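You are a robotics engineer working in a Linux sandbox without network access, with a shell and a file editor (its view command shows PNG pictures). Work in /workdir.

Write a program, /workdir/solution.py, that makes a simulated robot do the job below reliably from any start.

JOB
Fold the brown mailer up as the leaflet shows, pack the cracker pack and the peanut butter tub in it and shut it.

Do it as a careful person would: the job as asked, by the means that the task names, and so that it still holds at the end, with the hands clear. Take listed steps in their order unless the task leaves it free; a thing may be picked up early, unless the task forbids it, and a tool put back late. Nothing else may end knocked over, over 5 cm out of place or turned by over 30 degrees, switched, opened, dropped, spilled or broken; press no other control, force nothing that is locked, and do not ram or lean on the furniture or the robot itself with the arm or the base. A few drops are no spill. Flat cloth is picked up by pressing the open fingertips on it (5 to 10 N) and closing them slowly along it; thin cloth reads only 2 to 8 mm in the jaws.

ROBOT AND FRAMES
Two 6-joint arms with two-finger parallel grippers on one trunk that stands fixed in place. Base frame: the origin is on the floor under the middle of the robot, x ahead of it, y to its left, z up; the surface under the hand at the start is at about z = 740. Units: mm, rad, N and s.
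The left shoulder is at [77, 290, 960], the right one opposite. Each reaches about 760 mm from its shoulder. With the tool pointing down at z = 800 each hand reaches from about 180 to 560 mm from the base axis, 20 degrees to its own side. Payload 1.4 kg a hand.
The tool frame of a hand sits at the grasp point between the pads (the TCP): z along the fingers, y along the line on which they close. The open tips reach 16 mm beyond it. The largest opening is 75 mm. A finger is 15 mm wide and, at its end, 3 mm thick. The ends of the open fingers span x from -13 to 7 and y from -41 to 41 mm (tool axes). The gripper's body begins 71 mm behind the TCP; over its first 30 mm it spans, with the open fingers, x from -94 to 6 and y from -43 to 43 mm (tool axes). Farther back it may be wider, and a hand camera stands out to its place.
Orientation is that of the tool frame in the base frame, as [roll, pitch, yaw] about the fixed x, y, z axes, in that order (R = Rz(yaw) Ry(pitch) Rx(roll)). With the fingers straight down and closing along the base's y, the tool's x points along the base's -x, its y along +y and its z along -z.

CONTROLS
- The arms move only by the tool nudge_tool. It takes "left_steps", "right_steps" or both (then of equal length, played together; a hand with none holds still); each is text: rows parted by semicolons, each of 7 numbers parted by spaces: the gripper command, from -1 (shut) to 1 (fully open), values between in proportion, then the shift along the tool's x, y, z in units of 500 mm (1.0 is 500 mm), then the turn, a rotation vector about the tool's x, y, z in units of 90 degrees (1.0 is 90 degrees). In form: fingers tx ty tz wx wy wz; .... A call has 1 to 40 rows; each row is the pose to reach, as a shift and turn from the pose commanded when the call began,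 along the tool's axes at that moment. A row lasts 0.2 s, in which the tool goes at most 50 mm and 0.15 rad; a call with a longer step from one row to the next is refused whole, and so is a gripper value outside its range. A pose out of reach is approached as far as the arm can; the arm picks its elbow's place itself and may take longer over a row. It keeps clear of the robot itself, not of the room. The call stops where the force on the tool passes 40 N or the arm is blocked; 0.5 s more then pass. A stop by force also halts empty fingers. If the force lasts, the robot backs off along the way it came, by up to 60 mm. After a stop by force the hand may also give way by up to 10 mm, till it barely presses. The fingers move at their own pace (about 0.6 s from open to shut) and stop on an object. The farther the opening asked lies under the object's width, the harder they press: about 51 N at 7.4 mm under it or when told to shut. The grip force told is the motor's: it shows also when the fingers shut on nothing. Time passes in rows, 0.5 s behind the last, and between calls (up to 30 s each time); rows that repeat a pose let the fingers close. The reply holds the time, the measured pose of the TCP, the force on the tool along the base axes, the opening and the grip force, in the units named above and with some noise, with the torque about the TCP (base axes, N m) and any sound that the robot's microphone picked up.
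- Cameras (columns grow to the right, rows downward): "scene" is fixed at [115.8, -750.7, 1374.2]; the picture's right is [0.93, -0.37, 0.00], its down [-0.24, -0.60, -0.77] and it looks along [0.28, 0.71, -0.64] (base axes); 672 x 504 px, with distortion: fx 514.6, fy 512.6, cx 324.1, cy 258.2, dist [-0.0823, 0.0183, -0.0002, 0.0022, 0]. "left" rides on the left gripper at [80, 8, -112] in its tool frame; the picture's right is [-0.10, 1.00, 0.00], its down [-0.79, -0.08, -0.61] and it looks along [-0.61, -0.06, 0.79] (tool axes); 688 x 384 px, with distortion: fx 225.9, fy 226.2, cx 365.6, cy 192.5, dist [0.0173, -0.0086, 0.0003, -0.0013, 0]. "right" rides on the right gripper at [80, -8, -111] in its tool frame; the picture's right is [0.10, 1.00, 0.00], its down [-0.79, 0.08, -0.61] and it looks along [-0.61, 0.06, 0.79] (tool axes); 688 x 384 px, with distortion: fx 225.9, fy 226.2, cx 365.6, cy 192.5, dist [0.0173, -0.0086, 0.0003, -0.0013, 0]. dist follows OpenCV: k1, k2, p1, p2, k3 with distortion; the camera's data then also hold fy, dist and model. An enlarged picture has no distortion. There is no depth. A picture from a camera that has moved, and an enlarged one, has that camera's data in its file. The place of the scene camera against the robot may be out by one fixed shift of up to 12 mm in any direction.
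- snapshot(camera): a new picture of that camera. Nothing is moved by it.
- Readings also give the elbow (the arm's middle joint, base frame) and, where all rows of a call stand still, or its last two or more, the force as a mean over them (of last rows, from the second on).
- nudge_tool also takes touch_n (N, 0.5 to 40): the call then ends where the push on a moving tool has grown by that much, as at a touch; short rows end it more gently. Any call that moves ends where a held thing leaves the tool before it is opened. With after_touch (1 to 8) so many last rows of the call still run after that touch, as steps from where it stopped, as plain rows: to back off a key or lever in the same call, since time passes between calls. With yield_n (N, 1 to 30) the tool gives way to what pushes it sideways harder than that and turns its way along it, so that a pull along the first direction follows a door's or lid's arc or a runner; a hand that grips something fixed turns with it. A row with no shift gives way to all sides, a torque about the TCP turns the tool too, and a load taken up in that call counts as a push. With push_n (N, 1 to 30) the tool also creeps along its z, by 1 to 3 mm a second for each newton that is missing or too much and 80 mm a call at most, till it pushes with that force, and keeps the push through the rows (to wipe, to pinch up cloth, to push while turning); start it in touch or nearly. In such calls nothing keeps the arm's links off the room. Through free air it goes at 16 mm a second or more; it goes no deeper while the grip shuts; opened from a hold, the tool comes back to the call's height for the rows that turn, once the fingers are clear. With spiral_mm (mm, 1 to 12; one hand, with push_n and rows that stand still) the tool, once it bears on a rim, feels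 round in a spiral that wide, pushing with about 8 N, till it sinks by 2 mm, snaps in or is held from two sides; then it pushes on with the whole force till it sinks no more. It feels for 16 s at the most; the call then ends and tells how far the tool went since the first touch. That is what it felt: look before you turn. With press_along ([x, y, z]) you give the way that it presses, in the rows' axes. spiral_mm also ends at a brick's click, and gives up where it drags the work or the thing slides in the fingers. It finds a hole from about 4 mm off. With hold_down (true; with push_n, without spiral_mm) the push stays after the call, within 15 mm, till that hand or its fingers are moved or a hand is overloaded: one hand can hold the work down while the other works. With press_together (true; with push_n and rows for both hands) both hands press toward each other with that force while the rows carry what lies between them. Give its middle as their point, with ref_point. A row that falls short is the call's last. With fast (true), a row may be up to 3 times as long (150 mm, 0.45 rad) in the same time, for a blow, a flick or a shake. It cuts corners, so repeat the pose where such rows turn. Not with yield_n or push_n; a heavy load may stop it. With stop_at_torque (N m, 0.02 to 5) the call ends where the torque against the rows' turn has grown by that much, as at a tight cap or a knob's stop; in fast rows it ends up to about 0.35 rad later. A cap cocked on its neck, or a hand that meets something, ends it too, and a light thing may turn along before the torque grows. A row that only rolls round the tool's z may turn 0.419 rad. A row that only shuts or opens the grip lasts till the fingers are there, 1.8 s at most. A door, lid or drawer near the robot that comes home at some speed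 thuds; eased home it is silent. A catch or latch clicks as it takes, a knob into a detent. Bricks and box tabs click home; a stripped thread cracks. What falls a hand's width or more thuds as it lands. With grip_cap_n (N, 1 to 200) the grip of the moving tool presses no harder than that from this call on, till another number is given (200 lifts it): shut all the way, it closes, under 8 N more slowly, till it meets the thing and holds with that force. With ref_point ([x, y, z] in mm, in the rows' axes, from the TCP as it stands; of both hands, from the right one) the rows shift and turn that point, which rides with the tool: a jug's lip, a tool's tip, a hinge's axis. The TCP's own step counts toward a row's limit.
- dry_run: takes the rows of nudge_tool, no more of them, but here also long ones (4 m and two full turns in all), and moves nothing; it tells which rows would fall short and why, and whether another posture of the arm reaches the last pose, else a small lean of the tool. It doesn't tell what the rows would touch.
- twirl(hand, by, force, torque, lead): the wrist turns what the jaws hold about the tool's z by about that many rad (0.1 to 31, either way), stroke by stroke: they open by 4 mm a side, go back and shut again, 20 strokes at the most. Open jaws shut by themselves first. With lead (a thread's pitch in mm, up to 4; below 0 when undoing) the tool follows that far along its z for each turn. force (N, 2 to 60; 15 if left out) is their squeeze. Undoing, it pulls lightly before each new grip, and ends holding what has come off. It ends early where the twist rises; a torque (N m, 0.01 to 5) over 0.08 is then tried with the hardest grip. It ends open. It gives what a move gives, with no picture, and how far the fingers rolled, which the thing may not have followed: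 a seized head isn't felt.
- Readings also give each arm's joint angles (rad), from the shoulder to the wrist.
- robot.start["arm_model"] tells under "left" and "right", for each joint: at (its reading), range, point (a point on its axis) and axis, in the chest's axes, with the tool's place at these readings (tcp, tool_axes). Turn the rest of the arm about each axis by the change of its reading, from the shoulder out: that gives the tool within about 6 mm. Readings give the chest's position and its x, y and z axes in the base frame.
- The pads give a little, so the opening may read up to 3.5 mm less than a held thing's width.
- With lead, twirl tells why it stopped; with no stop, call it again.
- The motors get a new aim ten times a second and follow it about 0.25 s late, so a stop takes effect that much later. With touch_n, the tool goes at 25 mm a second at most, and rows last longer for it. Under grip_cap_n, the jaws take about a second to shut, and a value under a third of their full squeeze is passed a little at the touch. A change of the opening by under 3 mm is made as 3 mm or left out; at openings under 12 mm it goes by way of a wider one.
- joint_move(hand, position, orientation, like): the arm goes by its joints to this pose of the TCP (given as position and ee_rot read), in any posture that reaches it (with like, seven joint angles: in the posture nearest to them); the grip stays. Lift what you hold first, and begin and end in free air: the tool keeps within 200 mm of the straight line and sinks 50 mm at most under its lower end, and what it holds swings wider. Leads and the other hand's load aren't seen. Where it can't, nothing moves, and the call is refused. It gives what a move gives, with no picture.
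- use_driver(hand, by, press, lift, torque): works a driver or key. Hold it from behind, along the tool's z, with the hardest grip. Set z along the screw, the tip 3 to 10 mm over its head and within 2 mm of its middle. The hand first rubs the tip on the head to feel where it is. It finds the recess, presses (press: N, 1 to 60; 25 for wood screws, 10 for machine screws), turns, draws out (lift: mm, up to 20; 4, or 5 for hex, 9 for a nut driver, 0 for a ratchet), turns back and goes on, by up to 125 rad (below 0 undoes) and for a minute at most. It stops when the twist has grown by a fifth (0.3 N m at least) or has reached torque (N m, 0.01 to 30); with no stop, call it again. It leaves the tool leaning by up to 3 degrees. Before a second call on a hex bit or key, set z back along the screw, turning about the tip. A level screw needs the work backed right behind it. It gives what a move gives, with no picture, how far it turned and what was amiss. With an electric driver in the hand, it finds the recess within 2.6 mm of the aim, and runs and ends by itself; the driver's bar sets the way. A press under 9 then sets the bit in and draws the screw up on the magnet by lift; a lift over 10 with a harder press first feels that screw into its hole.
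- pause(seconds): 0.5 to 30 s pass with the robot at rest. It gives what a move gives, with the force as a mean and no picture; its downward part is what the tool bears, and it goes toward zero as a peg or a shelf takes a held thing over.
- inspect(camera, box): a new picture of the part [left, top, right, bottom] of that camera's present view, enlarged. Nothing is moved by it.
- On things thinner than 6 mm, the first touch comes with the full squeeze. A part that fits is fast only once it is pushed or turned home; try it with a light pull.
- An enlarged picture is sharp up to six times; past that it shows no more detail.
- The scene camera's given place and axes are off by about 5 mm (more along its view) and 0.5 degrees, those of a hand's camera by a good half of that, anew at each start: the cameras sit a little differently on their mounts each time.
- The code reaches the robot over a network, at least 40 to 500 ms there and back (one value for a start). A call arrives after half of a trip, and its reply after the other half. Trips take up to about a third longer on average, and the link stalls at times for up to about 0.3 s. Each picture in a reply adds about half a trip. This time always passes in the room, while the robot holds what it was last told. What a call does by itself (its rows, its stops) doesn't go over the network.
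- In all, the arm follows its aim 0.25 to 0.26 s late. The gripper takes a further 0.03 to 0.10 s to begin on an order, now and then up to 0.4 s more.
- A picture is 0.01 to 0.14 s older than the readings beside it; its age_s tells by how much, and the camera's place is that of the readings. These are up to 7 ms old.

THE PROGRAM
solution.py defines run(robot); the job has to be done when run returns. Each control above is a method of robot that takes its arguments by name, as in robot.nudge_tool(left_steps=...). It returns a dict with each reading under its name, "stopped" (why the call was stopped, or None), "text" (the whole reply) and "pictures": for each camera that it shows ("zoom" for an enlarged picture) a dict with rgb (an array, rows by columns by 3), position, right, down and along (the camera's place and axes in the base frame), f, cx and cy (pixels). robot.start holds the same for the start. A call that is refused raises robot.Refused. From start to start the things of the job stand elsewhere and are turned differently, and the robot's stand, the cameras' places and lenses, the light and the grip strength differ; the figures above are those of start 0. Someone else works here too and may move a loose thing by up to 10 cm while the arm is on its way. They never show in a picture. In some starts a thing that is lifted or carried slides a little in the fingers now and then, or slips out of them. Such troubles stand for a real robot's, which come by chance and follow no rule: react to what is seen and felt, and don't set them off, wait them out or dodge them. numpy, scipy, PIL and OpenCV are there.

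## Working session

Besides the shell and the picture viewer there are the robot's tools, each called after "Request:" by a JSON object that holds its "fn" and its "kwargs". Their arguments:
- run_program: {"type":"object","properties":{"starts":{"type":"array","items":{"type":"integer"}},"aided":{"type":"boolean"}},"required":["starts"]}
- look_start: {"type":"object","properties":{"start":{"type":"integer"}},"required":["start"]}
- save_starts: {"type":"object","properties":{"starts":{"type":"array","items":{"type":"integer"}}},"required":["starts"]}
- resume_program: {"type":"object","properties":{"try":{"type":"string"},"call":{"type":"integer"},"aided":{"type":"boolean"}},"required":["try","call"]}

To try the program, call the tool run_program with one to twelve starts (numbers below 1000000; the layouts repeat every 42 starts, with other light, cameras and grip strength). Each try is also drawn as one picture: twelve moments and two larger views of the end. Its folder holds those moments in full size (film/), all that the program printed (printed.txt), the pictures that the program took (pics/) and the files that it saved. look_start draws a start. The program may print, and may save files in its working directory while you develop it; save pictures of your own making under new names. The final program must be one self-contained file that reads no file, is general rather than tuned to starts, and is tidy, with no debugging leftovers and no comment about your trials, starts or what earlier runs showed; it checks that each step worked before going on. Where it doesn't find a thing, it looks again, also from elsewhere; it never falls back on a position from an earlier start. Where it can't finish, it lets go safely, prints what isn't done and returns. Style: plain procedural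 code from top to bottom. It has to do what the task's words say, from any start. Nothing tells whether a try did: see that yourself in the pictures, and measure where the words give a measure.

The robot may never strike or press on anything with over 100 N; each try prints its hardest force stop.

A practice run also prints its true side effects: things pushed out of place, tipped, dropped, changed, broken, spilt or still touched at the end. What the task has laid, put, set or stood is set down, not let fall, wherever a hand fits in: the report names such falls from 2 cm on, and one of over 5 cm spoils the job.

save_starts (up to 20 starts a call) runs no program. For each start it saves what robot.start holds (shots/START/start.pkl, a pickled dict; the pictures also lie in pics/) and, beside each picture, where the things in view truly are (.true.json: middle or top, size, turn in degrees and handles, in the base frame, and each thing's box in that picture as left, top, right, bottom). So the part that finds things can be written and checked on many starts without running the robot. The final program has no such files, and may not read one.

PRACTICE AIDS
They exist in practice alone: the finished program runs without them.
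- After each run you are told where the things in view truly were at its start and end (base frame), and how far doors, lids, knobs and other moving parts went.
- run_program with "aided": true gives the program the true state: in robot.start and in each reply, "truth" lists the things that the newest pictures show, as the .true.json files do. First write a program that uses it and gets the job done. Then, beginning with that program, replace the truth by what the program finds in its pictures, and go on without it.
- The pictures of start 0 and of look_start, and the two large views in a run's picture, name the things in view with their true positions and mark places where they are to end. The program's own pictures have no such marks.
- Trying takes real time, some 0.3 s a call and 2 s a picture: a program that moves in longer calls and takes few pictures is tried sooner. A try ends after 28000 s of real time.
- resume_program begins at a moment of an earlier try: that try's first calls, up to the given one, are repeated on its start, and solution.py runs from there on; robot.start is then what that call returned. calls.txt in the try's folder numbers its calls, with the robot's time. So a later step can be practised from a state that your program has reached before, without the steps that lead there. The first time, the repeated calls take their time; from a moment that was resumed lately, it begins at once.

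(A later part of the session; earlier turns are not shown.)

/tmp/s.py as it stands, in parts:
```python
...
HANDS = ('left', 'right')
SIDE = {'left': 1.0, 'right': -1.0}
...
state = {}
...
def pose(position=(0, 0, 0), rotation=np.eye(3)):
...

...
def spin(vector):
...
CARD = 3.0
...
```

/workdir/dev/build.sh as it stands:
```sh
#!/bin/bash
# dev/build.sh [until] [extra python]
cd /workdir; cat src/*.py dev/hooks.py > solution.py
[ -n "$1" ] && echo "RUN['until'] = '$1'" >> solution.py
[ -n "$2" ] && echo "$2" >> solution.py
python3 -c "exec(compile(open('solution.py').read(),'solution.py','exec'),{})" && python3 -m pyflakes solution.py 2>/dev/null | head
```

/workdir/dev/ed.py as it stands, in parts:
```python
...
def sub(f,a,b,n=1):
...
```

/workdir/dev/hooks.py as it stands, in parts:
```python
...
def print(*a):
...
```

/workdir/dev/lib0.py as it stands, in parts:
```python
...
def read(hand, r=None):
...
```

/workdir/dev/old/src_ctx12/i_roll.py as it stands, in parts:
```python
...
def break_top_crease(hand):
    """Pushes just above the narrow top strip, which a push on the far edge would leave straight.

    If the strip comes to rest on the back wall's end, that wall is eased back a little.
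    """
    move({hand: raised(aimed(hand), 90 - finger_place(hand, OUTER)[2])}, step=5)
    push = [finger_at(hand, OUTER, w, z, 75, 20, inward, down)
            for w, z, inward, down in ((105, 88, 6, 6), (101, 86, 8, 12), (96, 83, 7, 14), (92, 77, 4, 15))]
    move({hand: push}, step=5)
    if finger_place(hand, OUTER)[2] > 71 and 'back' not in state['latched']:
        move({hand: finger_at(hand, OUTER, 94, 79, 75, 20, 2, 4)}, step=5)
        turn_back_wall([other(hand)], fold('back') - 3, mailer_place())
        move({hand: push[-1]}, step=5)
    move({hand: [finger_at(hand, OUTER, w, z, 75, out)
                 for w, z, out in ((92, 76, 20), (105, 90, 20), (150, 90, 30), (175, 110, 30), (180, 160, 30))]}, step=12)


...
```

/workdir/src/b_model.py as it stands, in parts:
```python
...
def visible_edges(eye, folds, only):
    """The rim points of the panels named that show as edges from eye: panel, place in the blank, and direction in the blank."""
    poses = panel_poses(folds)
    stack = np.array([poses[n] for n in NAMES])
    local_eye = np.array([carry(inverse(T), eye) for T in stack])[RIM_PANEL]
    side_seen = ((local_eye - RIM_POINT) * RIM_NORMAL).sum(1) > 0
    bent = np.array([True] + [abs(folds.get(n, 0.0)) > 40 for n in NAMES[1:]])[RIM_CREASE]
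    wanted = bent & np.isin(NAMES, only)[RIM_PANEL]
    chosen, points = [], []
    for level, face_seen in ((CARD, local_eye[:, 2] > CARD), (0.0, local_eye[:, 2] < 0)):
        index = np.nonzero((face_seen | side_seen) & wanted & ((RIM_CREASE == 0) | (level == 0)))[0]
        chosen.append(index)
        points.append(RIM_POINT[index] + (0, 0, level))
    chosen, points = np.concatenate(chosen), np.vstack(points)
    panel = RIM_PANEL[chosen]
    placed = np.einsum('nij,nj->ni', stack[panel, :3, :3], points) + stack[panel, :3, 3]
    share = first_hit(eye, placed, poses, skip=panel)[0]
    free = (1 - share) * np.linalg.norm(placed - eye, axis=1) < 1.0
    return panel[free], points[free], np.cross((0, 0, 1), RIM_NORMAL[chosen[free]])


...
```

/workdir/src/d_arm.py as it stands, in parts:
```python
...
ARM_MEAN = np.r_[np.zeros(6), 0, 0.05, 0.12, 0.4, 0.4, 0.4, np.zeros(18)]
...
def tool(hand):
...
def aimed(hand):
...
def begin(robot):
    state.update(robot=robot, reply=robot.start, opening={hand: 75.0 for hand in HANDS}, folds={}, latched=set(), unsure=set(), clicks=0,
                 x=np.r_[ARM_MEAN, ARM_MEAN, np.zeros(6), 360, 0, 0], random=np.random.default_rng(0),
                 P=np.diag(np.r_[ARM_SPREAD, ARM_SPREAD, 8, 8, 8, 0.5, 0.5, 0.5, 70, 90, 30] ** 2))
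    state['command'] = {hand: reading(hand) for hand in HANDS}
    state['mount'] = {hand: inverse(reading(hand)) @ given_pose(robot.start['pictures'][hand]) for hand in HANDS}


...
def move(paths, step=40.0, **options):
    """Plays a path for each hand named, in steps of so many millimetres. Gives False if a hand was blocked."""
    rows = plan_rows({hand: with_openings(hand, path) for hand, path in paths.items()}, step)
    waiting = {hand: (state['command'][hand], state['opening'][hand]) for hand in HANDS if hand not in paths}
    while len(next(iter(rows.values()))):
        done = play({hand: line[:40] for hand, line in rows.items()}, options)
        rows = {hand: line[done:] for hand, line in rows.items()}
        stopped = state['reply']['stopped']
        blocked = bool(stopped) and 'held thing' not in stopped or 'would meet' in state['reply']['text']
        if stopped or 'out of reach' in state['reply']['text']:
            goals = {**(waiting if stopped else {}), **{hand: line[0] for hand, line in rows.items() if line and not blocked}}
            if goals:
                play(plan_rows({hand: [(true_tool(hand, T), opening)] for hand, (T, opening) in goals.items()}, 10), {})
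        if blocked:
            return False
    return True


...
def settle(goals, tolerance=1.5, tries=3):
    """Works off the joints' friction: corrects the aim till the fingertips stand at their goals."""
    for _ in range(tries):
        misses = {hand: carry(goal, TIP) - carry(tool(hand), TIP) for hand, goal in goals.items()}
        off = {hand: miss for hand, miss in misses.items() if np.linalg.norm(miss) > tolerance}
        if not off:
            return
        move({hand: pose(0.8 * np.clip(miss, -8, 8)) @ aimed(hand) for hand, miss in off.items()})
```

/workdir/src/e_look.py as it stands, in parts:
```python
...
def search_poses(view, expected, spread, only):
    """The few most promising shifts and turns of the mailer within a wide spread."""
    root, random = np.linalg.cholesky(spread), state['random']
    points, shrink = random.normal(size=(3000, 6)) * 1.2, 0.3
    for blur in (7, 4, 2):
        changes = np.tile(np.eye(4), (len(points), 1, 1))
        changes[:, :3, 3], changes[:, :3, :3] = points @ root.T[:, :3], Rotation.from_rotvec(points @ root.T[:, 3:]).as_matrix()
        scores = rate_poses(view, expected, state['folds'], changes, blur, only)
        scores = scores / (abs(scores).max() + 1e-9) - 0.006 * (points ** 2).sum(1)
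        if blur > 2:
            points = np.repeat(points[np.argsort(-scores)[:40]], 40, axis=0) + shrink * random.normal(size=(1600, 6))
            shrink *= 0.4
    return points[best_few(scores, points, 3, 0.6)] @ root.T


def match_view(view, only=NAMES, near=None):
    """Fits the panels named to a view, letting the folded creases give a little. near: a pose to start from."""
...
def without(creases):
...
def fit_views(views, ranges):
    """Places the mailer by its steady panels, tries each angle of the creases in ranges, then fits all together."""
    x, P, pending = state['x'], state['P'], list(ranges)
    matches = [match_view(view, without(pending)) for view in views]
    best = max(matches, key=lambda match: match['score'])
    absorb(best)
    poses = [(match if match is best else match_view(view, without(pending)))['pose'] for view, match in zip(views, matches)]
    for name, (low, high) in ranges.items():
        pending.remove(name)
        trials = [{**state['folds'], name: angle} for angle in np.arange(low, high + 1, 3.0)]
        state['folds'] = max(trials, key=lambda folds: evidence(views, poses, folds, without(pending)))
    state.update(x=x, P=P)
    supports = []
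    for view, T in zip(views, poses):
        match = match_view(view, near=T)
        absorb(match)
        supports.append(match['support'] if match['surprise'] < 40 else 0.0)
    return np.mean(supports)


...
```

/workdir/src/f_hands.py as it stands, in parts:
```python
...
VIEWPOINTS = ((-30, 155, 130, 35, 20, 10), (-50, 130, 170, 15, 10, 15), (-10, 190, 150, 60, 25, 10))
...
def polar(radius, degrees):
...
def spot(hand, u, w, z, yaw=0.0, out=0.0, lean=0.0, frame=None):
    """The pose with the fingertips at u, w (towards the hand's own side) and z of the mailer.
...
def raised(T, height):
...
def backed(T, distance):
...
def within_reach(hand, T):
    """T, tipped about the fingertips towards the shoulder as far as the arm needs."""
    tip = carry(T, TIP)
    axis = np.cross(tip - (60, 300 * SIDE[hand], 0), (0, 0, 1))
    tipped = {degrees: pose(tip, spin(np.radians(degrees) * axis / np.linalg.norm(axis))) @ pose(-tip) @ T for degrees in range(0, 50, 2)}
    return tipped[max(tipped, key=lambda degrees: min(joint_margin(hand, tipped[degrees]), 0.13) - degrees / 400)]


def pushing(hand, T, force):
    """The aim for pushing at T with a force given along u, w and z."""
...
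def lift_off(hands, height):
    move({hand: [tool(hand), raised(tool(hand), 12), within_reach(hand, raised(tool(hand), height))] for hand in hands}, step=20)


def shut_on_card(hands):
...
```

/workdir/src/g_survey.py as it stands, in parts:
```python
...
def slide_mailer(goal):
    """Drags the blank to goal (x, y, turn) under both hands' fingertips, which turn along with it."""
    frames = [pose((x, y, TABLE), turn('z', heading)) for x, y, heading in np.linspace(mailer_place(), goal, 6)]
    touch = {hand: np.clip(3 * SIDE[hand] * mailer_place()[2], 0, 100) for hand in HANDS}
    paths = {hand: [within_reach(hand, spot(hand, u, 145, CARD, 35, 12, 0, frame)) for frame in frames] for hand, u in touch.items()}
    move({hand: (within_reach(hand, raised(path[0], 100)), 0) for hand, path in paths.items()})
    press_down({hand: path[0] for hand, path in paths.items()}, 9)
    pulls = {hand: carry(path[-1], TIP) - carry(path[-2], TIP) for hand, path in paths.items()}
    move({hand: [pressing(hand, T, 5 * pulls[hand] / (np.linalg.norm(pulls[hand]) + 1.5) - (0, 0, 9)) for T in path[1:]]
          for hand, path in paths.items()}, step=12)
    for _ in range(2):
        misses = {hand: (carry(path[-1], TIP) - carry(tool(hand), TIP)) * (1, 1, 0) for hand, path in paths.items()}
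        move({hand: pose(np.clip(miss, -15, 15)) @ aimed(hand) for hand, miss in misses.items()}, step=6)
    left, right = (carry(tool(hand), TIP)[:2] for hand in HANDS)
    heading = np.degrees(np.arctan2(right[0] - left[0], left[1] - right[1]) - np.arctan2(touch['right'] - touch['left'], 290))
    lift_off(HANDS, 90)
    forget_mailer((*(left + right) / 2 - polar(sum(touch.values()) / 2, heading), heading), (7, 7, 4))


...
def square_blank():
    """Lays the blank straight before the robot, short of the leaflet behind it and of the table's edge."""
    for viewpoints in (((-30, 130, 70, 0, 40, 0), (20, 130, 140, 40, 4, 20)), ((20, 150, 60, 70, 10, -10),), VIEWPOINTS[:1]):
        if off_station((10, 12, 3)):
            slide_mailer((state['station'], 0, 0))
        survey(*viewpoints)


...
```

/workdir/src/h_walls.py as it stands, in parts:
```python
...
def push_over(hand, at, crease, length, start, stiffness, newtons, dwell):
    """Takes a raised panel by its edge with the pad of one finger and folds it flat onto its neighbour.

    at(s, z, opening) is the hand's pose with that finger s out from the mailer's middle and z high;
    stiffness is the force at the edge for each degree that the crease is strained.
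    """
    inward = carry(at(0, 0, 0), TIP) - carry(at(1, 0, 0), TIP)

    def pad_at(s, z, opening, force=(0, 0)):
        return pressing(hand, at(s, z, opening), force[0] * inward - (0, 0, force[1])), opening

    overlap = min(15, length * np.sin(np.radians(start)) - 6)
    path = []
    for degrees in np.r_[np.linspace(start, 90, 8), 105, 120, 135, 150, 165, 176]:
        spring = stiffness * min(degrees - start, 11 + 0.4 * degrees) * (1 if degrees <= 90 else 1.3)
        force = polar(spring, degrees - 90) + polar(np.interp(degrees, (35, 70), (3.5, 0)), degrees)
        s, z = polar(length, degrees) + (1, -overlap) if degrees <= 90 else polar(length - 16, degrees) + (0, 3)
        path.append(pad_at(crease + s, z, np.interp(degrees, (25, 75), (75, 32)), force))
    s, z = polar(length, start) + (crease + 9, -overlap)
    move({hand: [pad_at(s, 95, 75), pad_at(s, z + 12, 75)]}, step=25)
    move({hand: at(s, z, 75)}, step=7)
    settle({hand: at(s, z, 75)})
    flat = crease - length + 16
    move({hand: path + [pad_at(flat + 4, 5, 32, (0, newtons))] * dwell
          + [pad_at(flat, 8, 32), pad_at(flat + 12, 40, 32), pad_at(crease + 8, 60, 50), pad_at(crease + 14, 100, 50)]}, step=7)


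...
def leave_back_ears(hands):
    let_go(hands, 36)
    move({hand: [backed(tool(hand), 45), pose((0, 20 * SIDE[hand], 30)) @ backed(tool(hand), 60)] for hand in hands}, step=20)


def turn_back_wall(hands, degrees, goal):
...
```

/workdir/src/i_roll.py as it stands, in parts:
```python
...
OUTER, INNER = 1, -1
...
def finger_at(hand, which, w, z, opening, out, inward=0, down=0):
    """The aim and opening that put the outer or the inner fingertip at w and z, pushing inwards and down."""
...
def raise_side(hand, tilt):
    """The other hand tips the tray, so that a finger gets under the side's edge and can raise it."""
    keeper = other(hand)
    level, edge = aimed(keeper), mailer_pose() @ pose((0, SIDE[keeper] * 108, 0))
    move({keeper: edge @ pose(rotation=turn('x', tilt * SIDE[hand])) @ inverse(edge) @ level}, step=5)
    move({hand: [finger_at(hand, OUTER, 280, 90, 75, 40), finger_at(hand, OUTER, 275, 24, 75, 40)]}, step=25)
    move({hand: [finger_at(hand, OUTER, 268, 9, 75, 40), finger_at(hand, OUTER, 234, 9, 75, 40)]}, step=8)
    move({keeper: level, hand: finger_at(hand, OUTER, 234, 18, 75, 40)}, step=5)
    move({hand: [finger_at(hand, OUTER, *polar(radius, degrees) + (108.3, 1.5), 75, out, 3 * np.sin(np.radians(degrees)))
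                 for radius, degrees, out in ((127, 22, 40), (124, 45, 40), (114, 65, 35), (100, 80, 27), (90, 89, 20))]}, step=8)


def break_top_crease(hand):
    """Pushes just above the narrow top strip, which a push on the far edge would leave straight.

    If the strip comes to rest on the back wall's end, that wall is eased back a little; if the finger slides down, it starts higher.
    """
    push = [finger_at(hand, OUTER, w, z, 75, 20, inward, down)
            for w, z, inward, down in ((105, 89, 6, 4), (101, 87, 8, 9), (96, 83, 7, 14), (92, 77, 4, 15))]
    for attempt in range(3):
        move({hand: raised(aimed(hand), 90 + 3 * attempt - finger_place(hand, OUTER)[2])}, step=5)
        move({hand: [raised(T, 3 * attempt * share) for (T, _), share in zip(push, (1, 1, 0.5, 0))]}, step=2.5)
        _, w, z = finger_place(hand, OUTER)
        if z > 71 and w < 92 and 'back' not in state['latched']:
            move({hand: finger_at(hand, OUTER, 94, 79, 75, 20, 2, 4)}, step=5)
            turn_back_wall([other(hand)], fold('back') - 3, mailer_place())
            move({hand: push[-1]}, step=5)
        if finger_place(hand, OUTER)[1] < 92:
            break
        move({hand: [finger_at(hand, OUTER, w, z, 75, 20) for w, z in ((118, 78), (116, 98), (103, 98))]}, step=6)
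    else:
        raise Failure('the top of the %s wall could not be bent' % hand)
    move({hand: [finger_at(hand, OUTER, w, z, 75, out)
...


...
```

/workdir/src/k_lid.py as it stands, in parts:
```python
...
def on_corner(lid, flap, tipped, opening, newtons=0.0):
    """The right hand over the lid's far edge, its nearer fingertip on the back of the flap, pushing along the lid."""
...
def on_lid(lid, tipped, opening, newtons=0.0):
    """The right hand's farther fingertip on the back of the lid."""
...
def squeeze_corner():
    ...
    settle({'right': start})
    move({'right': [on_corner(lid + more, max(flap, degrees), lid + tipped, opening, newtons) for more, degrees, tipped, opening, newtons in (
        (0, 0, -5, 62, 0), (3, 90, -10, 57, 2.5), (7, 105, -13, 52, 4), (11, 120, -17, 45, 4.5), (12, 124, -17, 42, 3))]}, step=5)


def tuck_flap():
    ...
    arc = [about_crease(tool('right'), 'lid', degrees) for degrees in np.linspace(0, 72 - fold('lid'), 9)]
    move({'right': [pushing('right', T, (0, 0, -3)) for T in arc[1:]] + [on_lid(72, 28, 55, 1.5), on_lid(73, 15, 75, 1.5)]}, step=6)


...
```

```bash
cd /workdir; cat dev/ed.py; awk 'length>124{print FILENAME":"FNR": "length}' src/*.py
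```

```text
def _p(f): return '/workdir/'+f if '/' in f else '/workdir/src/'+f+'.py'
def sub(f,a,b,n=1):
    f=_p(f); s=open(f).read(); assert a in s,(f,a); open(f,'w').write(s.replace(a,b) if n==0 else s.replace(a,b,n))
def cut(f,start,end,new):
    f=_p(f); s=open(f).read(); i=s.index(start); j=s.index(end,i) if end else len(s); open(f,'w').write(s[:i]+new+s[j:])
src/b_model.py:106: 128
src/d_arm.py:108: 137
src/d_arm.py:182: 126
src/e_look.py:67: 128
src/e_look.py:155: 125
src/f_hands.py:48: 138
src/f_hands.py:64: 129
src/g_survey.py:36: 133
src/g_survey.py:46: 126
src/g_survey.py:57: 125
src/h_walls.py:56: 128
src/h_walls.py:175: 126
src/i_roll.py:34: 130
src/i_roll.py:40: 133
src/k_lid.py:29: 125
src/k_lid.py:59: 126
src/k_lid.py:147: 142
src/k_lid.py:148: 130
src/k_lid.py:154: 132
```

```bash
cd /workdir; cat > /tmp/e.py <<'EOF'
exec(open('/workdir/dev/ed.py').read())
sub('b_model','"""The rim points of the panels named that show as edges from eye: panel, place in the blank, and direction in the blank."""',
 '"""The rim points of the panels named that show as edges from eye: panel, and place and direction in the blank."""')
sub('d_arm',"""    state.update(robot=robot, reply=robot.start, opening={hand: 75.0 for hand in HANDS}, folds={}, latched=set(), unsure=set(), clicks=0,
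                 x=np.r_[ARM_MEAN, ARM_MEAN, np.zeros(6), 360, 0, 0], random=np.random.default_rng(0),
""","""    state.update(robot=robot, reply=robot.start, opening={hand: 75.0 for hand in HANDS}, unsure=set(),
                 folds={}, latched=set(), clicks=0, random=np.random.default_rng(0),
                 x=np.r_[ARM_MEAN, ARM_MEAN, np.zeros(6), 360, 0, 0],
""")
sub('d_arm',"""            goals = {**(waiting if stopped else {}), **{hand: line[0] for hand, line in rows.items() if line and not blocked}}
""","""            goals = {hand: line[0] for hand, line in rows.items() if line and not blocked}
            goals.update(waiting if stopped else {})
""")
sub('d_arm',"""        move({hand: pose(0.8 * np.clip(miss, -8, 8)) @ aimed(hand) for hand, miss in off.items()})
""","""        move({hand: pose(0.8 * np.clip(miss, -8, 8)) @ aimed(hand) for hand, miss in off.items()})

""")
sub('e_look',"""        changes = np.tile(np.eye(4), (len(points), 1, 1))
        changes[:, :3, 3], changes[:, :3, :3] = points @ root.T[:, :3], Rotation.from_rotvec(points @ root.T[:, 3:]).as_matrix()
""","""        changes = np.tile(np.eye(4), (len(points), 1, 1))
        changes[:, :3, 3] = points @ root.T[:, :3]
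        changes[:, :3, :3] = Rotation.from_rotvec(points @ root.T[:, 3:]).as_matrix()
""")
sub('e_look',"""    poses = [(match if match is best else match_view(view, without(pending)))['pose'] for view, match in zip(views, matches)]
""","""    poses = [(match if match is best else match_view(view, without(pending)))['pose']
             for view, match in zip(views, matches)]
""")
sub('f_hands',"""    tipped = {degrees: pose(tip, spin(np.radians(degrees) * axis / np.linalg.norm(axis))) @ pose(-tip) @ T for degrees in range(0, 50, 2)}
""","""    axis /= np.linalg.norm(axis)
    tipped = {degrees: pose(tip, spin(np.radians(degrees) * axis)) @ pose(-tip) @ T for degrees in range(0, 50, 2)}
""")
sub('f_hands',"""    move({hand: [tool(hand), raised(tool(hand), 12), within_reach(hand, raised(tool(hand), height))] for hand in hands}, step=20)
""","""    move({hand: [tool(hand), raised(tool(hand), 12), within_reach(hand, raised(tool(hand), height))]
          for hand in hands}, step=20)
""")
sub('g_survey',"""    paths = {hand: [within_reach(hand, spot(hand, u, 145, CARD, 35, 12, 0, frame)) for frame in frames] for hand, u in touch.items()}
""","""    paths = {hand: [within_reach(hand, spot(hand, u, 145, CARD, 35, 12, 0, frame)) for frame in frames]
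             for hand, u in touch.items()}
""")
sub('g_survey',"""    heading = np.degrees(np.arctan2(right[0] - left[0], left[1] - right[1]) - np.arctan2(touch['right'] - touch['left'], 290))
""","""    slant = np.arctan2(touch['right'] - touch['left'], 290)
    heading = np.degrees(np.arctan2(right[0] - left[0], left[1] - right[1]) - slant)
""")
sub('g_survey',"""    for viewpoints in (((-30, 130, 70, 0, 40, 0), (20, 130, 140, 40, 4, 20)), ((20, 150, 60, 70, 10, -10),), VIEWPOINTS[:1]):
""","""    for viewpoints in ([(-30, 130, 70, 0, 40, 0), (20, 130, 140, 40, 4, 20)],
                       [(20, 150, 60, 70, 10, -10)], VIEWPOINTS[:1]):
""")
sub('h_walls',"""    move({hand: path + [pad_at(flat + 4, 5, 32, (0, newtons))] * dwell
          + [pad_at(flat, 8, 32), pad_at(flat + 12, 40, 32), pad_at(crease + 8, 60, 50), pad_at(crease + 14, 100, 50)]}, step=7)
""","""    away = [pad_at(flat, 8, 32), pad_at(flat + 12, 40, 32), pad_at(crease + 8, 60, 50), pad_at(crease + 14, 100, 50)]
    move({hand: path + [pad_at(flat + 4, 5, 32, (0, newtons))] * dwell + away}, step=7)
""")
sub('h_walls',"""    move({hand: [backed(tool(hand), 45), pose((0, 20 * SIDE[hand], 30)) @ backed(tool(hand), 60)] for hand in hands}, step=20)
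""","""    move({hand: [backed(tool(hand), 45), pose((0, 20 * SIDE[hand], 30)) @ backed(tool(hand), 60)]
          for hand in hands}, step=20)
""")
sub('i_roll',"""    move({hand: [finger_at(hand, OUTER, *polar(radius, degrees) + (108.3, 1.5), 75, out, 3 * np.sin(np.radians(degrees)))
                 for radius, degrees, out in ((127, 22, 40), (124, 45, 40), (114, 65, 35), (100, 80, 27), (90, 89, 20))]}, step=8)
""","""    arc = ((127, 22, 40), (124, 45, 40), (114, 65, 35), (100, 80, 27), (90, 89, 20))
    move({hand: [finger_at(hand, OUTER, *polar(radius, degrees) + (108.3, 1.5), 75, out, 3 * np.sin(np.radians(degrees)))
                 for radius, degrees, out in arc]}, step=8)
""")
sub('i_roll',"""    If the strip comes to rest on the back wall's end, that wall is eased back a little; if the finger slides down, it starts higher.
""","""    If the strip comes to rest on the back wall's end, that wall is eased back a little.
    If the finger slides down the wall, it starts again higher up.
""")
sub('k_lid',"""    move({'right': [on_corner(lid + more, max(flap, degrees), lid + tipped, opening, newtons) for more, degrees, tipped, opening, newtons in (
        (0, 0, -5, 62, 0), (3, 90, -10, 57, 2.5), (7, 105, -13, 52, 4), (11, 120, -17, 45, 4.5), (12, 124, -17, 42, 3))]}, step=5)
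""","""    stages = ((0, 0, -5, 62, 0), (3, 90, -10, 57, 2.5), (7, 105, -13, 52, 4), (11, 120, -17, 45, 4.5), (12, 124, -17, 42, 3))
    move({'right': [on_corner(lid + more, max(flap, degrees), lid + tipped, opening, newtons)
                    for more, degrees, tipped, opening, newtons in stages]}, step=5)
""")
sub('k_lid',"""    move({'right': [pushing('right', T, (0, 0, -3)) for T in arc[1:]] + [on_lid(72, 28, 55, 1.5), on_lid(73, 15, 75, 1.5)]}, step=6)
""","""    release = [on_lid(72, 28, 55, 1.5), on_lid(73, 15, 75, 1.5)]
    move({'right': [pushing('right', T, (0, 0, -3)) for T in arc[1:]] + release}, step=6)
""")
EOF
python3 /tmp/e.py; awk 'length>124{print FILENAME":"FNR": "length}' src/*.py; tail -c 200 src/d_arm.py | cat -A | tail -4; head -3 src/e_look.py; dev/build.sh; cat dev/ev.sh; cat dev/lg.sh
```

```text
src/k_lid.py:29: 125
src/k_lid.py:59: 126
src/k_lid.py:147: 125
        if not off:$
            return$
        move({hand: pose(0.8 * np.clip(miss, -8, 8)) @ aimed(hand) for hand, miss in off.items()})$
$

# ---------------------------------------------------------------- keeping track of the mailer

#!/bin/bash
# dev/ev.sh RUNprefix : only the notable events of each start
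for d in /workdir/runs/$1*; do echo "#### $(basename $d)"; 
grep -E 'STOP|REACH|LIMIT|REFUSED|BAD|!!|^>>|-> False|NONE|^  prise|^  push_over|slide_mailer c|seat_tabs|roll_inner_wall [lr]|sweep_wings c|squeeze_corner c|tuck_flap c|^== (shut_lid|hold_back|pack_good p)|spot_in_tray' $d/log.txt | grep -v 'held thing' | sed -E 's/  */ /g; s/ err \[[^]]*\]//; s/hand out of reach, approached as far as the arm can//; s/ (l|r)(fe|be|o)=(89|90|91)//g' | cut -c1-${2:-130}; done
#!/bin/bash
# dev/lg.sh RUN_start [from-pattern] : log without the plain good looks
f=$(ls -d /workdir/runs/$1*/log.txt | head -1)
awk -v p="${2:-.}" '$0~p{s=1} s' $f | grep -v -E '^    (good|look).* ok \[0\.[5-9][0-9]?(, [0-9.]+)*\] [0-9]+s err \[[^]]*\] *$' | cut -c1-${3:-170} | sed 's/  */ /g'
```

Request:
{"fn": "run_program", "kwargs": {"starts": [130,133,137,140], "aided": true}}

```text
start 130: the program ran to its end; ended at 944 s after 405 calls; force stops 1, the hardest at 40 N; side effects: none; picture: runs/098_start130/film.png
truly, at the start (base frame, mm): brown mailer middle [376.0, 96.0, 741.0], turned -98.0 degrees; cracker pack middle [528.0, -313.0, 749.0], turned 111.0 degrees; brown mailer inside top [380.0, 96.0, 743.0], turned -98.0 degrees; peanut butter tub middle [520.0, 369.0, 752.0], turned -90.0 degrees; brown mailer right inner wall middle [346.0, -120.0, 741.0], turned to 0.0 degrees (shut 90.0, open 0.0); brown mailer right wall top middle [351.0, -83.0, 741.0], turned to 0.0 degrees (shut 90.0, open 0.0); brown mailer right outer wall middle [356.0, -46.0, 741.0], turned to 0.0 degrees (shut 90.0, open 0.0); brown mailer right front ear middle [258.0, -24.0, 741.0], turned to -0.0 degrees (shut 90.0, open 0.0); brown mailer right back ear middle [456.0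, -51.0, 741.0], turned to 0.0 degrees (shut 90.0, open 0.0); brown mailer front wall middle [276.0, 110.0, 741.0], turned to 0.0 degrees (shut 90.0, open 0.0); brown mailer right lid wing middle [559.0, -53.0, 741.0], turned to 0.0 degrees (shut 90.0, open 0.0); brown mailer back wall middle [476.0, 82.0, 741.0], turned to -0.0 degrees (shut 90.0, open 0.0); brown mailer left inner wall middle [406.0, 312.0, 741.0], turned to 0.0 degrees (shut 90.0, open 0.0); brown mailer left wall top middle [401.0, 275.0, 741.0], turned to 0.0 degrees (shut 90.0, open 0.0); brown mailer lid middle [574.0, 69.0, 741.0], turned to 0.0 degrees (shut 90.0, open 0.0); brown mailer left front ear middle [295.0, 244.0, 741.0], turned to -0.0 degrees (shut 90.0, open 0.0)
truly, at the end (base frame, mm): brown mailer left wall top middle [378.0, 121.0, 810.0], turned to 91.1 degrees (shut 90.0, open 0.0); brown mailer right wall top middle [380.0, -89.0, 811.0], turned to 86.4 degrees (shut 90.0, open 0.0); brown mailer left outer wall middle [378.0, 125.0, 776.0], turned to 89.6 degrees (shut 90.0, open 0.0); brown mailer left inner wall middle [378.0, 118.0, 776.0], turned to 88.3 degrees (shut 90.0, open 0.0); brown mailer left lid wing middle [378.0, 111.0, 782.0], turned to 94.5 degrees (shut 90.0, open 0.0); brown mailer right outer wall middle [380.0, -92.0, 776.0], turned to 89.6 degrees (shut 90.0, open 0.0); brown mailer right inner wall middle [380.0, -85.0, 777.0], turned to 93.0 degrees (shut 90.0, open 0.0); brown mailer right lid wing middle [380.0, -81.0, 782.0], turned to 90.7 degrees (shut 90.0, open 0.0); brown mailer lid middle [380.0, 16.0, 808.0], turned to 90.9 degrees (shut 90.0, open 0.0); brown mailer front wall middle [312.0, 15.0, 776.0], turned to 89.2 degrees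 (shut 90.0, open 0.0); brown mailer tuck flap middle [315.0, 15.0, 775.0], turned to 88.7 degrees (shut 90.0, open 0.0); brown mailer back wall middle [445.0, 17.0, 776.0], turned to 91.1 degrees (shut 90.0, open 0.0); orange t-shirt middle [415.0, -678.0, 768.0], its own corners (two of the hem, then the upper outer ends) [[417.0, -634.0, 742.0], [405.0, -704.0, 741.0], [481.0, -655.0, 751.0], [445.0, -604.0, 741.0]], the middle of its top edge [449.0, -622.0, 754.0], 19% lying open
truly, parts that move: brown mailer right inner wall turns from 90 (shut) to 0 (open) degrees: 0 at the start, -0.1 to 108.1 on the way, 93 at the end; brown mailer right wall top turns from 90 (shut) to 0 (open) degrees: 0 at the start, 0 to 98.7 on the way, 86.4 at the end; brown mailer right outer wall turns from 90 (shut) to 0 (open) degrees: 0 at the start, 0 to 90.4 on the way, 89.6 at the end; brown mailer right front ear turns from 90 (shut) to 0 (open) degrees: -0 at the start, -41.5 to 164.2 on the way, 89.6 at the end; brown mailer right back ear turns from 90 (shut) to 0 (open) degrees: 0 at the start, 0 to 163.4 on the way, 89.6 at the end; brown mailer front wall turns from 90 (shut) to 0 (open) degrees: 0 at the start, 0 to 148.9 on the way, 89.2 at the end; brown mailer right lid wing turns from 90 (shut) to 0 (open) degrees: 0 at the start, -0.2 to 160.9 on the way, 90.7 at the end; brown mailer back wall turns from 90 (shut) to 0 (open) degrees: -0 at the start, -0.3 to 91.1 on the way, 91.1 at the end
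The mailer is folded, packed and shut.

start 133: the program ran to its end; ended at 956 s after 414 calls; force stops 0; side effects: none; picture: runs/098_start133/film.png
truly, at the start (base frame, mm): brown mailer middle [313.0, 48.0, 741.0], turned -69.0 degrees; cracker pack middle [407.0, -247.0, 749.0], turned 20.0 degrees; brown mailer inside top [317.0, 50.0, 743.0], turned -69.0 degrees; peanut butter tub middle [392.0, 415.0, 752.0], turned -124.0 degrees; brown mailer left back ear middle [358.0, 210.0, 741.0], turned to 0.0 degrees (shut 90.0, open 0.0); brown mailer right front ear middle [268.0, -113.0, 741.0], turned to -0.0 degrees (shut 90.0, open 0.0); brown mailer front wall middle [219.0, 12.0, 741.0], turned to 0.0 degrees (shut 90.0, open 0.0); brown mailer left outer wall middle [262.0, 182.0, 741.0], turned to 0.0 degrees (shut 90.0, open 0.0); brown mailer left wall top middle [248.0, 217.0, 741.0], turned to 0.0 degrees (shut 90.0, open 0.0); brown mailer right outer wall middle [364.0, -85.0, 741.0], turned to 0.0 degrees (shut 90.0, open 0.0); brown mailer left lid wing middle [457.0, 235.0, 741.0], turned to 0.0 degrees (shut 90.0, open 0.0); brown mailer left inner wall middle [235.0, 252.0, 741.0], turned to 0.0 degrees (shut 90.0, open 0.0); brown mailer back wall middle [407.0, 85.0, 741.0], turned to -0.0 degrees (shut 90.0, open 0.0); brown mailer right wall top middle [377.0, -120.0, 741.0], turned to 0.0 degrees (shut 90.0, open 0.0); brown mailer right inner wall middle [391.0, -155.0, 741.0], turned to 0.0 degrees (shut 90.0, open 0.0); brown mailer lid middle [500.0, 120.0, 741.0], turned to 0.0 degrees (shut 90.0, open 0.0)
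truly, at the end (base frame, mm): brown mailer middle [377.0, -4.0, 741.0], turned -94.0 degrees; brown mailer right wall top middle [370.0, -109.0, 811.0], turned to 89.4 degrees (shut 90.0, open 0.0); brown mailer left wall top middle [383.0, 101.0, 811.0], turned to 89.3 degrees (shut 90.0, open 0.0); brown mailer right outer wall middle [370.0, -113.0, 776.0], turned to 89.6 degrees (shut 90.0, open 0.0); brown mailer right inner wall middle [370.0, -106.0, 777.0], turned to 90.0 degrees (shut 90.0, open 0.0); brown mailer right lid wing middle [371.0, -100.0, 782.0], turned to 93.2 degrees (shut 90.0, open 0.0); brown mailer left outer wall middle [384.0, 104.0, 776.0], turned to 89.6 degrees (shut 90.0, open 0.0); brown mailer left inner wall middle [383.0, 97.0, 777.0], turned to 90.1 degrees (shut 90.0, open 0.0); brown mailer left lid wing middle [383.0, 92.0, 782.0], turned to 91.6 degrees (shut 90.0, open 0.0); orange t-shirt middle [315.0, -628.0, 768.0], its own corners (two of the hem, then the upper outer ends) [[317.0, -584.0, 742.0], [305.0, -654.0, 741.0], [381.0, -605.0, 751.0], [345.0, -554.0, 741.0]], the middle of its top edge [349.0, -572.0, 754.0], 19% lying open; brown mailer lid middle [377.0, -4.0, 808.0], turned to 90.9 degrees (shut 90.0, open 0.0); brown mailer front wall middle [310.0, 0.0, 776.0], turned to 89.2 degrees (shut 90.0, open 0.0); brown mailer tuck flap middle [313.0, 0.0, 775.0], turned to 88.7 degrees (shut 90.0, open 0.0); brown mailer back wall middle [443.0, -9.0, 776.0], turned to 91.1 degrees (shut 90.0, open 0.0)
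truly, parts that move: brown mailer left back ear turns from 90 (shut) to 0 (open) degrees: 0 at the start, 0 to 126.3 on the way, 89.6 at the end; brown mailer right front ear turns from 90 (shut) to 0 (open) degrees: -0 at the start, -42.2 to 167.1 on the way, 89.6 at the end; brown mailer front wall turns from 90 (shut) to 0 (open) degrees: 0 at the start, 0 to 150.4 on the way, 89.2 at the end; brown mailer left outer wall turns from 90 (shut) to 0 (open) degrees: 0 at the start, 0 to 90.4 on the way, 89.6 at the end; brown mailer left wall top turns from 90 (shut) to 0 (open) degrees: 0 at the start, 0 to 98.6 on the way, 89.3 at the end; brown mailer right outer wall turns from 90 (shut) to 0 (open) degrees: 0 at the start, 0 to 90.4 on the way, 89.6 at the end; brown mailer left lid wing turns from 90 (shut) to 0 (open) degrees: 0 at the start, 0 to 163.7 on the way, 91.6 at the end; brown mailer left inner wall turns from 90 (shut) to 0 (open) degrees: 0 at the start, -0.1 to 99.4 on the way, 90.1 at the end
The mailer is folded, packed and shut.

start 137: the program ran to its end; ended at 913 s after 357 calls; force stops 0; side effects: none; picture: runs/098_start137/film.png
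truly, at the start (base frame, mm): brown mailer middle [426.0, 3.0, 741.0], turned -57.0 degrees; cracker pack middle [443.0, -452.0, 749.0], turned -103.0 degrees; brown mailer inside top [429.0, 6.0, 743.0], turned -57.0 degrees; peanut butter tub middle [451.0, 248.0, 752.0], turned -118.0 degrees; brown mailer right front ear middle [415.0, -164.0, 741.0], turned to -0.0 degrees (shut 90.0, open 0.0); brown mailer front wall middle [341.0, -51.0, 741.0], turned to 0.0 degrees (shut 90.0, open 0.0); brown mailer right outer wall middle [503.0, -117.0, 741.0], turned to 0.0 degrees (shut 90.0, open 0.0); brown mailer right wall top middle [524.0, -149.0, 741.0], turned to 0.0 degrees (shut 90.0, open 0.0); brown mailer right inner wall middle [544.0, -180.0, 741.0], turned to 0.0 degrees (shut 90.0, open 0.0); brown mailer left front ear middle [269.0, 63.0, 741.0], turned to -0.0 degrees (shut 90.0, open 0.0); brown mailer right back ear middle [583.0, -56.0, 741.0], turned to 0.0 degrees (shut 90.0, open 0.0); brown mailer back wall middle [511.0, 58.0, 741.0], turned to -0.0 degrees (shut 90.0, open 0.0); brown mailer left inner wall middle [308.0, 187.0, 741.0], turned to 0.0 degrees (shut 90.0, open 0.0); brown mailer left outer wall middle [348.0, 124.0, 741.0], turned to 0.0 degrees (shut 90.0, open 0.0); brown mailer left lid wing middle [528.0, 216.0, 741.0], turned to 0.0 degrees (shut 90.0, open 0.0); brown mailer left back ear middle [436.0, 171.0, 741.0], turned to 0.0 degrees (shut 90.0, open 0.0)
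truly, at the end (base frame, mm): brown mailer right wall top middle [380.0, -107.0, 811.0], turned to 85.7 degrees (shut 90.0, open 0.0); brown mailer left wall top middle [396.0, 103.0, 811.0], turned to 84.5 degrees (shut 90.0, open 0.0); brown mailer right outer wall middle [380.0, -110.0, 776.0], turned to 89.6 degrees (shut 90.0, open 0.0); brown mailer left outer wall middle [397.0, 106.0, 776.0], turned to 89.6 degrees (shut 90.0, open 0.0); brown mailer right inner wall middle [380.0, -103.0, 777.0], turned to 93.7 degrees (shut 90.0, open 0.0); brown mailer left inner wall middle [396.0, 99.0, 777.0], turned to 94.9 degrees (shut 90.0, open 0.0); brown mailer left lid wing middle [396.0, 94.0, 782.0], turned to 89.9 degrees (shut 90.0, open 0.0); brown mailer lid middle [388.0, -2.0, 808.0], turned to 90.9 degrees (shut 90.0, open 0.0); brown mailer front wall middle [321.0, 3.0, 776.0], turned to 89.2 degrees (shut 90.0, open 0.0); brown mailer tuck flap middle [324.0, 3.0, 775.0], turned to 88.7 degrees (shut 90.0, open 0.0); brown mailer back wall middle [454.0, -7.0, 776.0], turned to 91.1 degrees (shut 90.0, open 0.0)
truly, parts that move: brown mailer right front ear turns from 90 (shut) to 0 (open) degrees: -0 at the start, -41.6 to 162.9 on the way, 89.6 at the end; brown mailer front wall turns from 90 (shut) to 0 (open) degrees: 0 at the start, 0 to 151 on the way, 89.2 at the end; brown mailer right outer wall turns from 90 (shut) to 0 (open) degrees: 0 at the start, 0 to 90.4 on the way, 89.6 at the end; brown mailer right wall top turns from 90 (shut) to 0 (open) degrees: 0 at the start, 0 to 97.1 on the way, 85.7 at the end; brown mailer right inner wall turns from 90 (shut) to 0 (open) degrees: 0 at the start, -0.1 to 110.1 on the way, 93.7 at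 the end; brown mailer left front ear turns from 90 (shut) to 0 (open) degrees: -0 at the start, -41.6 to 163.7 on the way, 89.6 at the end; brown mailer right back ear turns from 90 (shut) to 0 (open) degrees: 0 at the start, 0 to 166.9 on the way, 89.6 at the end; brown mailer back wall turns from 90 (shut) to 0 (open) degrees: -0 at the start, -0.1 to 91.1 on the way, 91.1 at the end
The mailer is folded, packed and shut.

start 140: the program ran to its end; ended at 844 s after 384 calls; force stops 0; side effects: none; picture: runs/098_start140/film.png
truly, at the start (base frame, mm): brown mailer middle [380.0, -71.0, 741.0], turned -79.0 degrees; cracker pack middle [527.0, -400.0, 749.0], turned -108.0 degrees; brown mailer inside top [384.0, -70.0, 743.0], turned -79.0 degrees; peanut butter tub middle [514.0, 230.0, 752.0], turned -109.0 degrees; brown mailer left inner wall middle [338.0, 143.0, 741.0], turned to 0.0 degrees (shut 90.0, open 0.0); brown mailer right inner wall middle [421.0, -285.0, 741.0], turned to 0.0 degrees (shut 90.0, open 0.0); brown mailer right front ear middle [308.0, -222.0, 741.0], turned to -0.0 degrees (shut 90.0, open 0.0); brown mailer right wall top middle [414.0, -248.0, 741.0], turned to 0.0 degrees (shut 90.0, open 0.0); brown mailer left wall top middle [345.0, 107.0, 741.0], turned to 0.0 degrees (shut 90.0, open 0.0); orange t-shirt middle [415.0, -778.0, 768.0], its own corners (two of the hem, then the upper outer ends) [[417.0, -734.0, 742.0], [405.0, -804.0, 741.0], [481.0, -755.0, 751.0], [445.0, -704.0, 741.0]], the middle of its top edge [449.0, -722.0, 754.0], 19% lying open; brown mailer right outer wall middle [407.0, -211.0, 741.0], turned to 0.0 degrees (shut 90.0, open 0.0); brown mailer left outer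 wall middle [352.0, 70.0, 741.0], turned to 0.0 degrees (shut 90.0, open 0.0); brown mailer left back ear middle [452.0, 81.0, 741.0], turned to 0.0 degrees (shut 90.0, open 0.0)
truly, at the end (base frame, mm): brown mailer middle [379.0, 16.0, 741.0], turned -93.0 degrees; brown mailer left wall top middle [384.0, 121.0, 811.0], turned to 86.3 degrees (shut 90.0, open 0.0); brown mailer left outer wall middle [384.0, 125.0, 776.0], turned to 89.6 degrees (shut 90.0, open 0.0); brown mailer left inner wall middle [384.0, 118.0, 777.0], turned to 93.1 degrees (shut 90.0, open 0.0); brown mailer right wall top middle [374.0, -89.0, 811.0], turned to 88.7 degrees (shut 90.0, open 0.0); brown mailer left lid wing middle [384.0, 111.0, 782.0], turned to 94.6 degrees (shut 90.0, open 0.0); brown mailer right outer wall middle [374.0, -92.0, 776.0], turned to 89.6 degrees (shut 90.0, open 0.0); brown mailer right inner wall middle [375.0, -85.0, 777.0], turned to 90.7 degrees (shut 90.0, open 0.0); brown mailer right lid wing middle [375.0, -81.0, 782.0], turned to 89.6 degrees (shut 90.0, open 0.0); brown mailer lid middle [380.0, 16.0, 808.0], turned to 90.9 degrees (shut 90.0, open 0.0); brown mailer front wall middle [312.0, 19.0, 776.0], turned to 89.2 degrees (shut 90.0, open 0.0); brown mailer tuck flap middle [315.0, 19.0, 775.0], turned to 88.7 degrees (shut 90.0, open 0.0); brown mailer back wall middle [445.0, 13.0, 776.0], turned to 91.1 degrees (shut 90.0, open 0.0)
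truly, parts that move: brown mailer left inner wall turns from 90 (shut) to 0 (open) degrees: 0 at the start, -0.1 to 111.1 on the way, 93.1 at the end; brown mailer right inner wall turns from 90 (shut) to 0 (open) degrees: 0 at the start, -0.1 to 111.1 on the way, 90.7 at the end; brown mailer right front ear turns from 90 (shut) to 0 (open) degrees: -0 at the start, -41.6 to 162.6 on the way, 89.6 at the end; brown mailer right wall top turns from 90 (shut) to 0 (open) degrees: 0 at the start, 0 to 99.2 on the way, 88.7 at the end; brown mailer left wall top turns from 90 (shut) to 0 (open) degrees: 0 at the start, 0 to 98.3 on the way, 86.3 at the end; brown mailer right outer wall turns from 90 (shut) to 0 (open) degrees: 0 at the start, 0 to 90.4 on the way, 89.6 at the end; brown mailer left outer wall turns from 90 (shut) to 0 (open) degrees: 0 at the start, 0 to 90.4 on the way, 89.6 at the end; brown mailer left back ear turns from 90 (shut) to 0 (open) degrees: 0 at the start, 0 to 163.7 on the way, 89.6 at the end
The mailer is folded, packed and shut.
```

```bash
cd /workdir; ls *.png dev/*.png 2>/dev/null | head -20; ls runs/001*/ runs/001*/pics runs/002*/pics 2>/dev/null | head -60
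```

```text
runs/002_start0/pics:
000_left.json
000_left.png
000_right.json
000_right.png
000_scene.json
000_scene.png
001_zoom.json
001_zoom.png
002_zoom.json
002_zoom.png
003_zoom.json
003_zoom.png
004_zoom.json
004_zoom.png
005_zoom.json
005_zoom.png
006_zoom.json
006_zoom.png
```

```bash
cd /workdir; ls runs | head -12; ls runs/00[3-4]*/pics | head -40; python3 -c "
from PIL import Image
import glob
for f in sorted(glob.glob('runs/00[1-4]*/pics/*zoom.png')): print(f, Image.open(f).size)"
```

```text
002_start0
003_start0
004_start13
005_start1
006_start1
007_start1
008_start1
009_start1
010_start1
011_start1
012_start1
013_start1
runs/003_start0/pics:
000_left.json
000_left.png
000_right.json
000_right.png
000_scene.json
000_scene.png
008_zoom.json
008_zoom.png
010_zoom.json
010_zoom.png
013_zoom.json
013_zoom.png
015_zoom.json
015_zoom.png

runs/004_start13/pics:
000_left.json
000_left.png
000_right.json
000_right.png
000_scene.json
000_scene.png
002_scene.json
002_scene.png
003_zoom.json
003_zoom.png
004_zoom.json
004_zoom.png
005_zoom.json
005_zoom.png
006_zoom.json
006_zoom.png
007_zoom.json
007_zoom.png
008_zoom.json
008_zoom.png
009_zoom.json
009_zoom.png
010_zoom.json
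runs/002_start0/pics/001_zoom.png (672, 506)
runs/002_start0/pics/002_zoom.png (672, 506)
runs/002_start0/pics/003_zoom.png (672, 506)
runs/002_start0/pics/004_zoom.png (672, 506)
runs/002_start0/pics/005_zoom.png (672, 506)
runs/002_start0/pics/006_zoom.png (672, 506)
runs/003_start0/pics/008_zoom.png (672, 506)
runs/003_start0/pics/010_zoom.png (672, 506)
runs/003_start0/pics/013_zoom.png (672, 506)
runs/003_start0/pics/015_zoom.png (672, 506)
runs/004_start13/pics/003_zoom.png (672, 506)
runs/004_start13/pics/004_zoom.png (672, 506)
runs/004_start13/pics/005_zoom.png (672, 506)
runs/004_start13/pics/006_zoom.png (672, 506)
runs/004_start13/pics/007_zoom.png (672, 506)
runs/004_start13/pics/008_zoom.png (672, 506)
runs/004_start13/pics/009_zoom.png (672, 506)
runs/004_start13/pics/010_zoom.png (672, 506)
runs/004_start13/pics/011_zoom.png (672, 506)
runs/004_start13/pics/015_zoom.png (688, 382)
```

```bash
cd /workdir; python3 -c "
from PIL import Image
fs=['runs/003_start0/pics/%s_zoom.png'%k for k in ('008','010','013','015')]
im=Image.new('RGB',(1344,1012))
for i,f in enumerate(fs): im.paste(Image.open(f),((i%2)*672,(i//2)*506))
im.save('/tmp/a.png')"
```

```text
(no output)
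```

View /tmp/a.png

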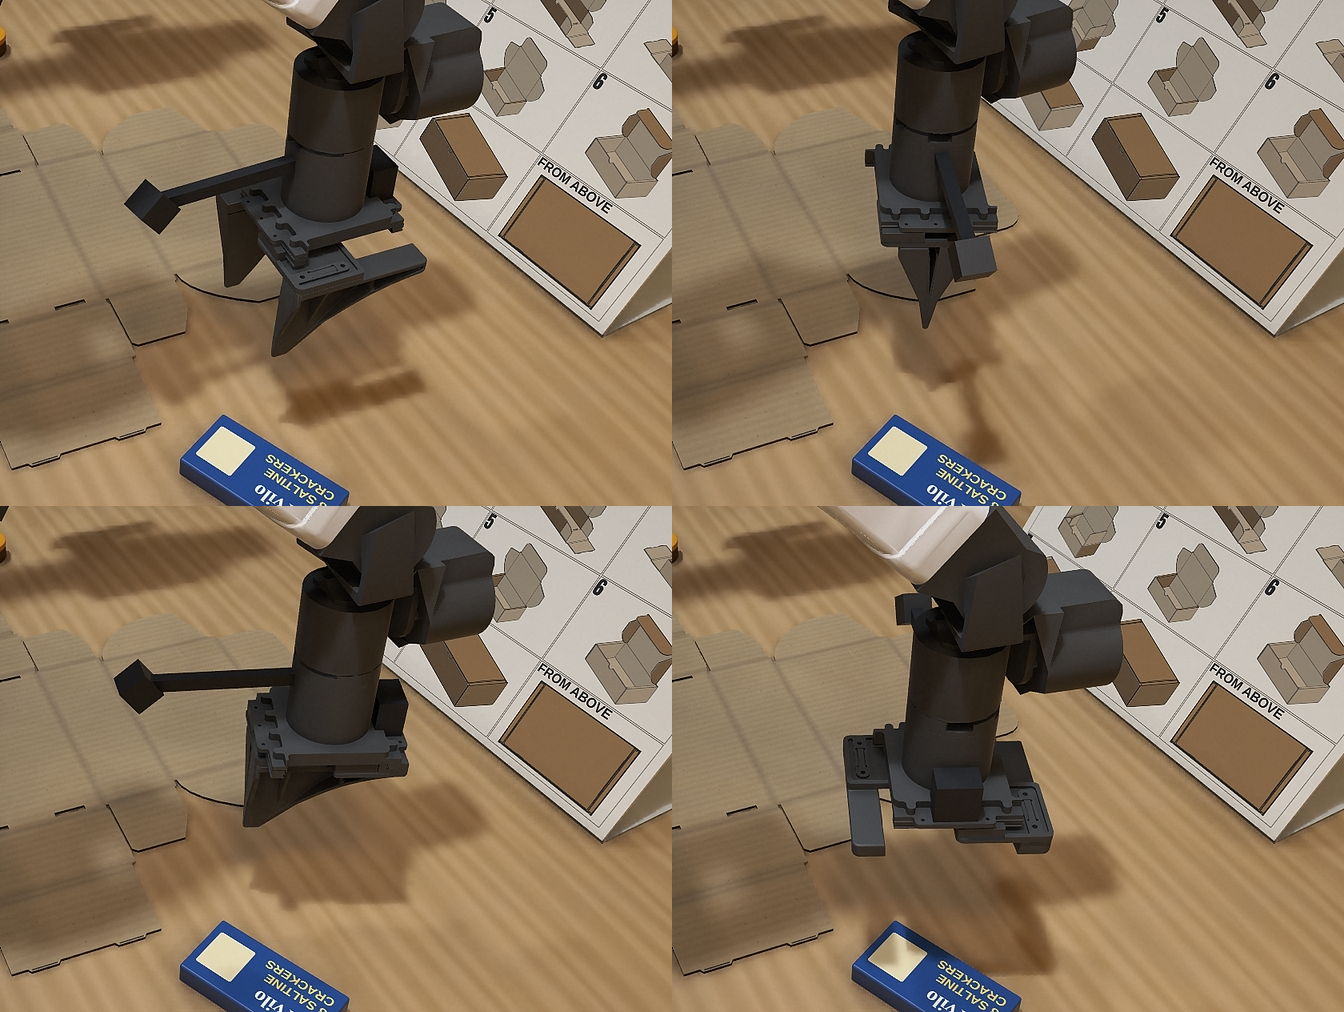

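```bash
cd /workdir; python3 -c "
from PIL import Image
fs=['runs/002_start0/pics/%s_zoom.png'%k for k in ('001','002','003','004')]
im=Image.new('RGB',(1344,1012))
for i,f in enumerate(fs): im.paste(Image.open(f),((i%2)*672,(i//2)*506))
im.save('/tmp/a.png')"
```

```text
(no output)
```

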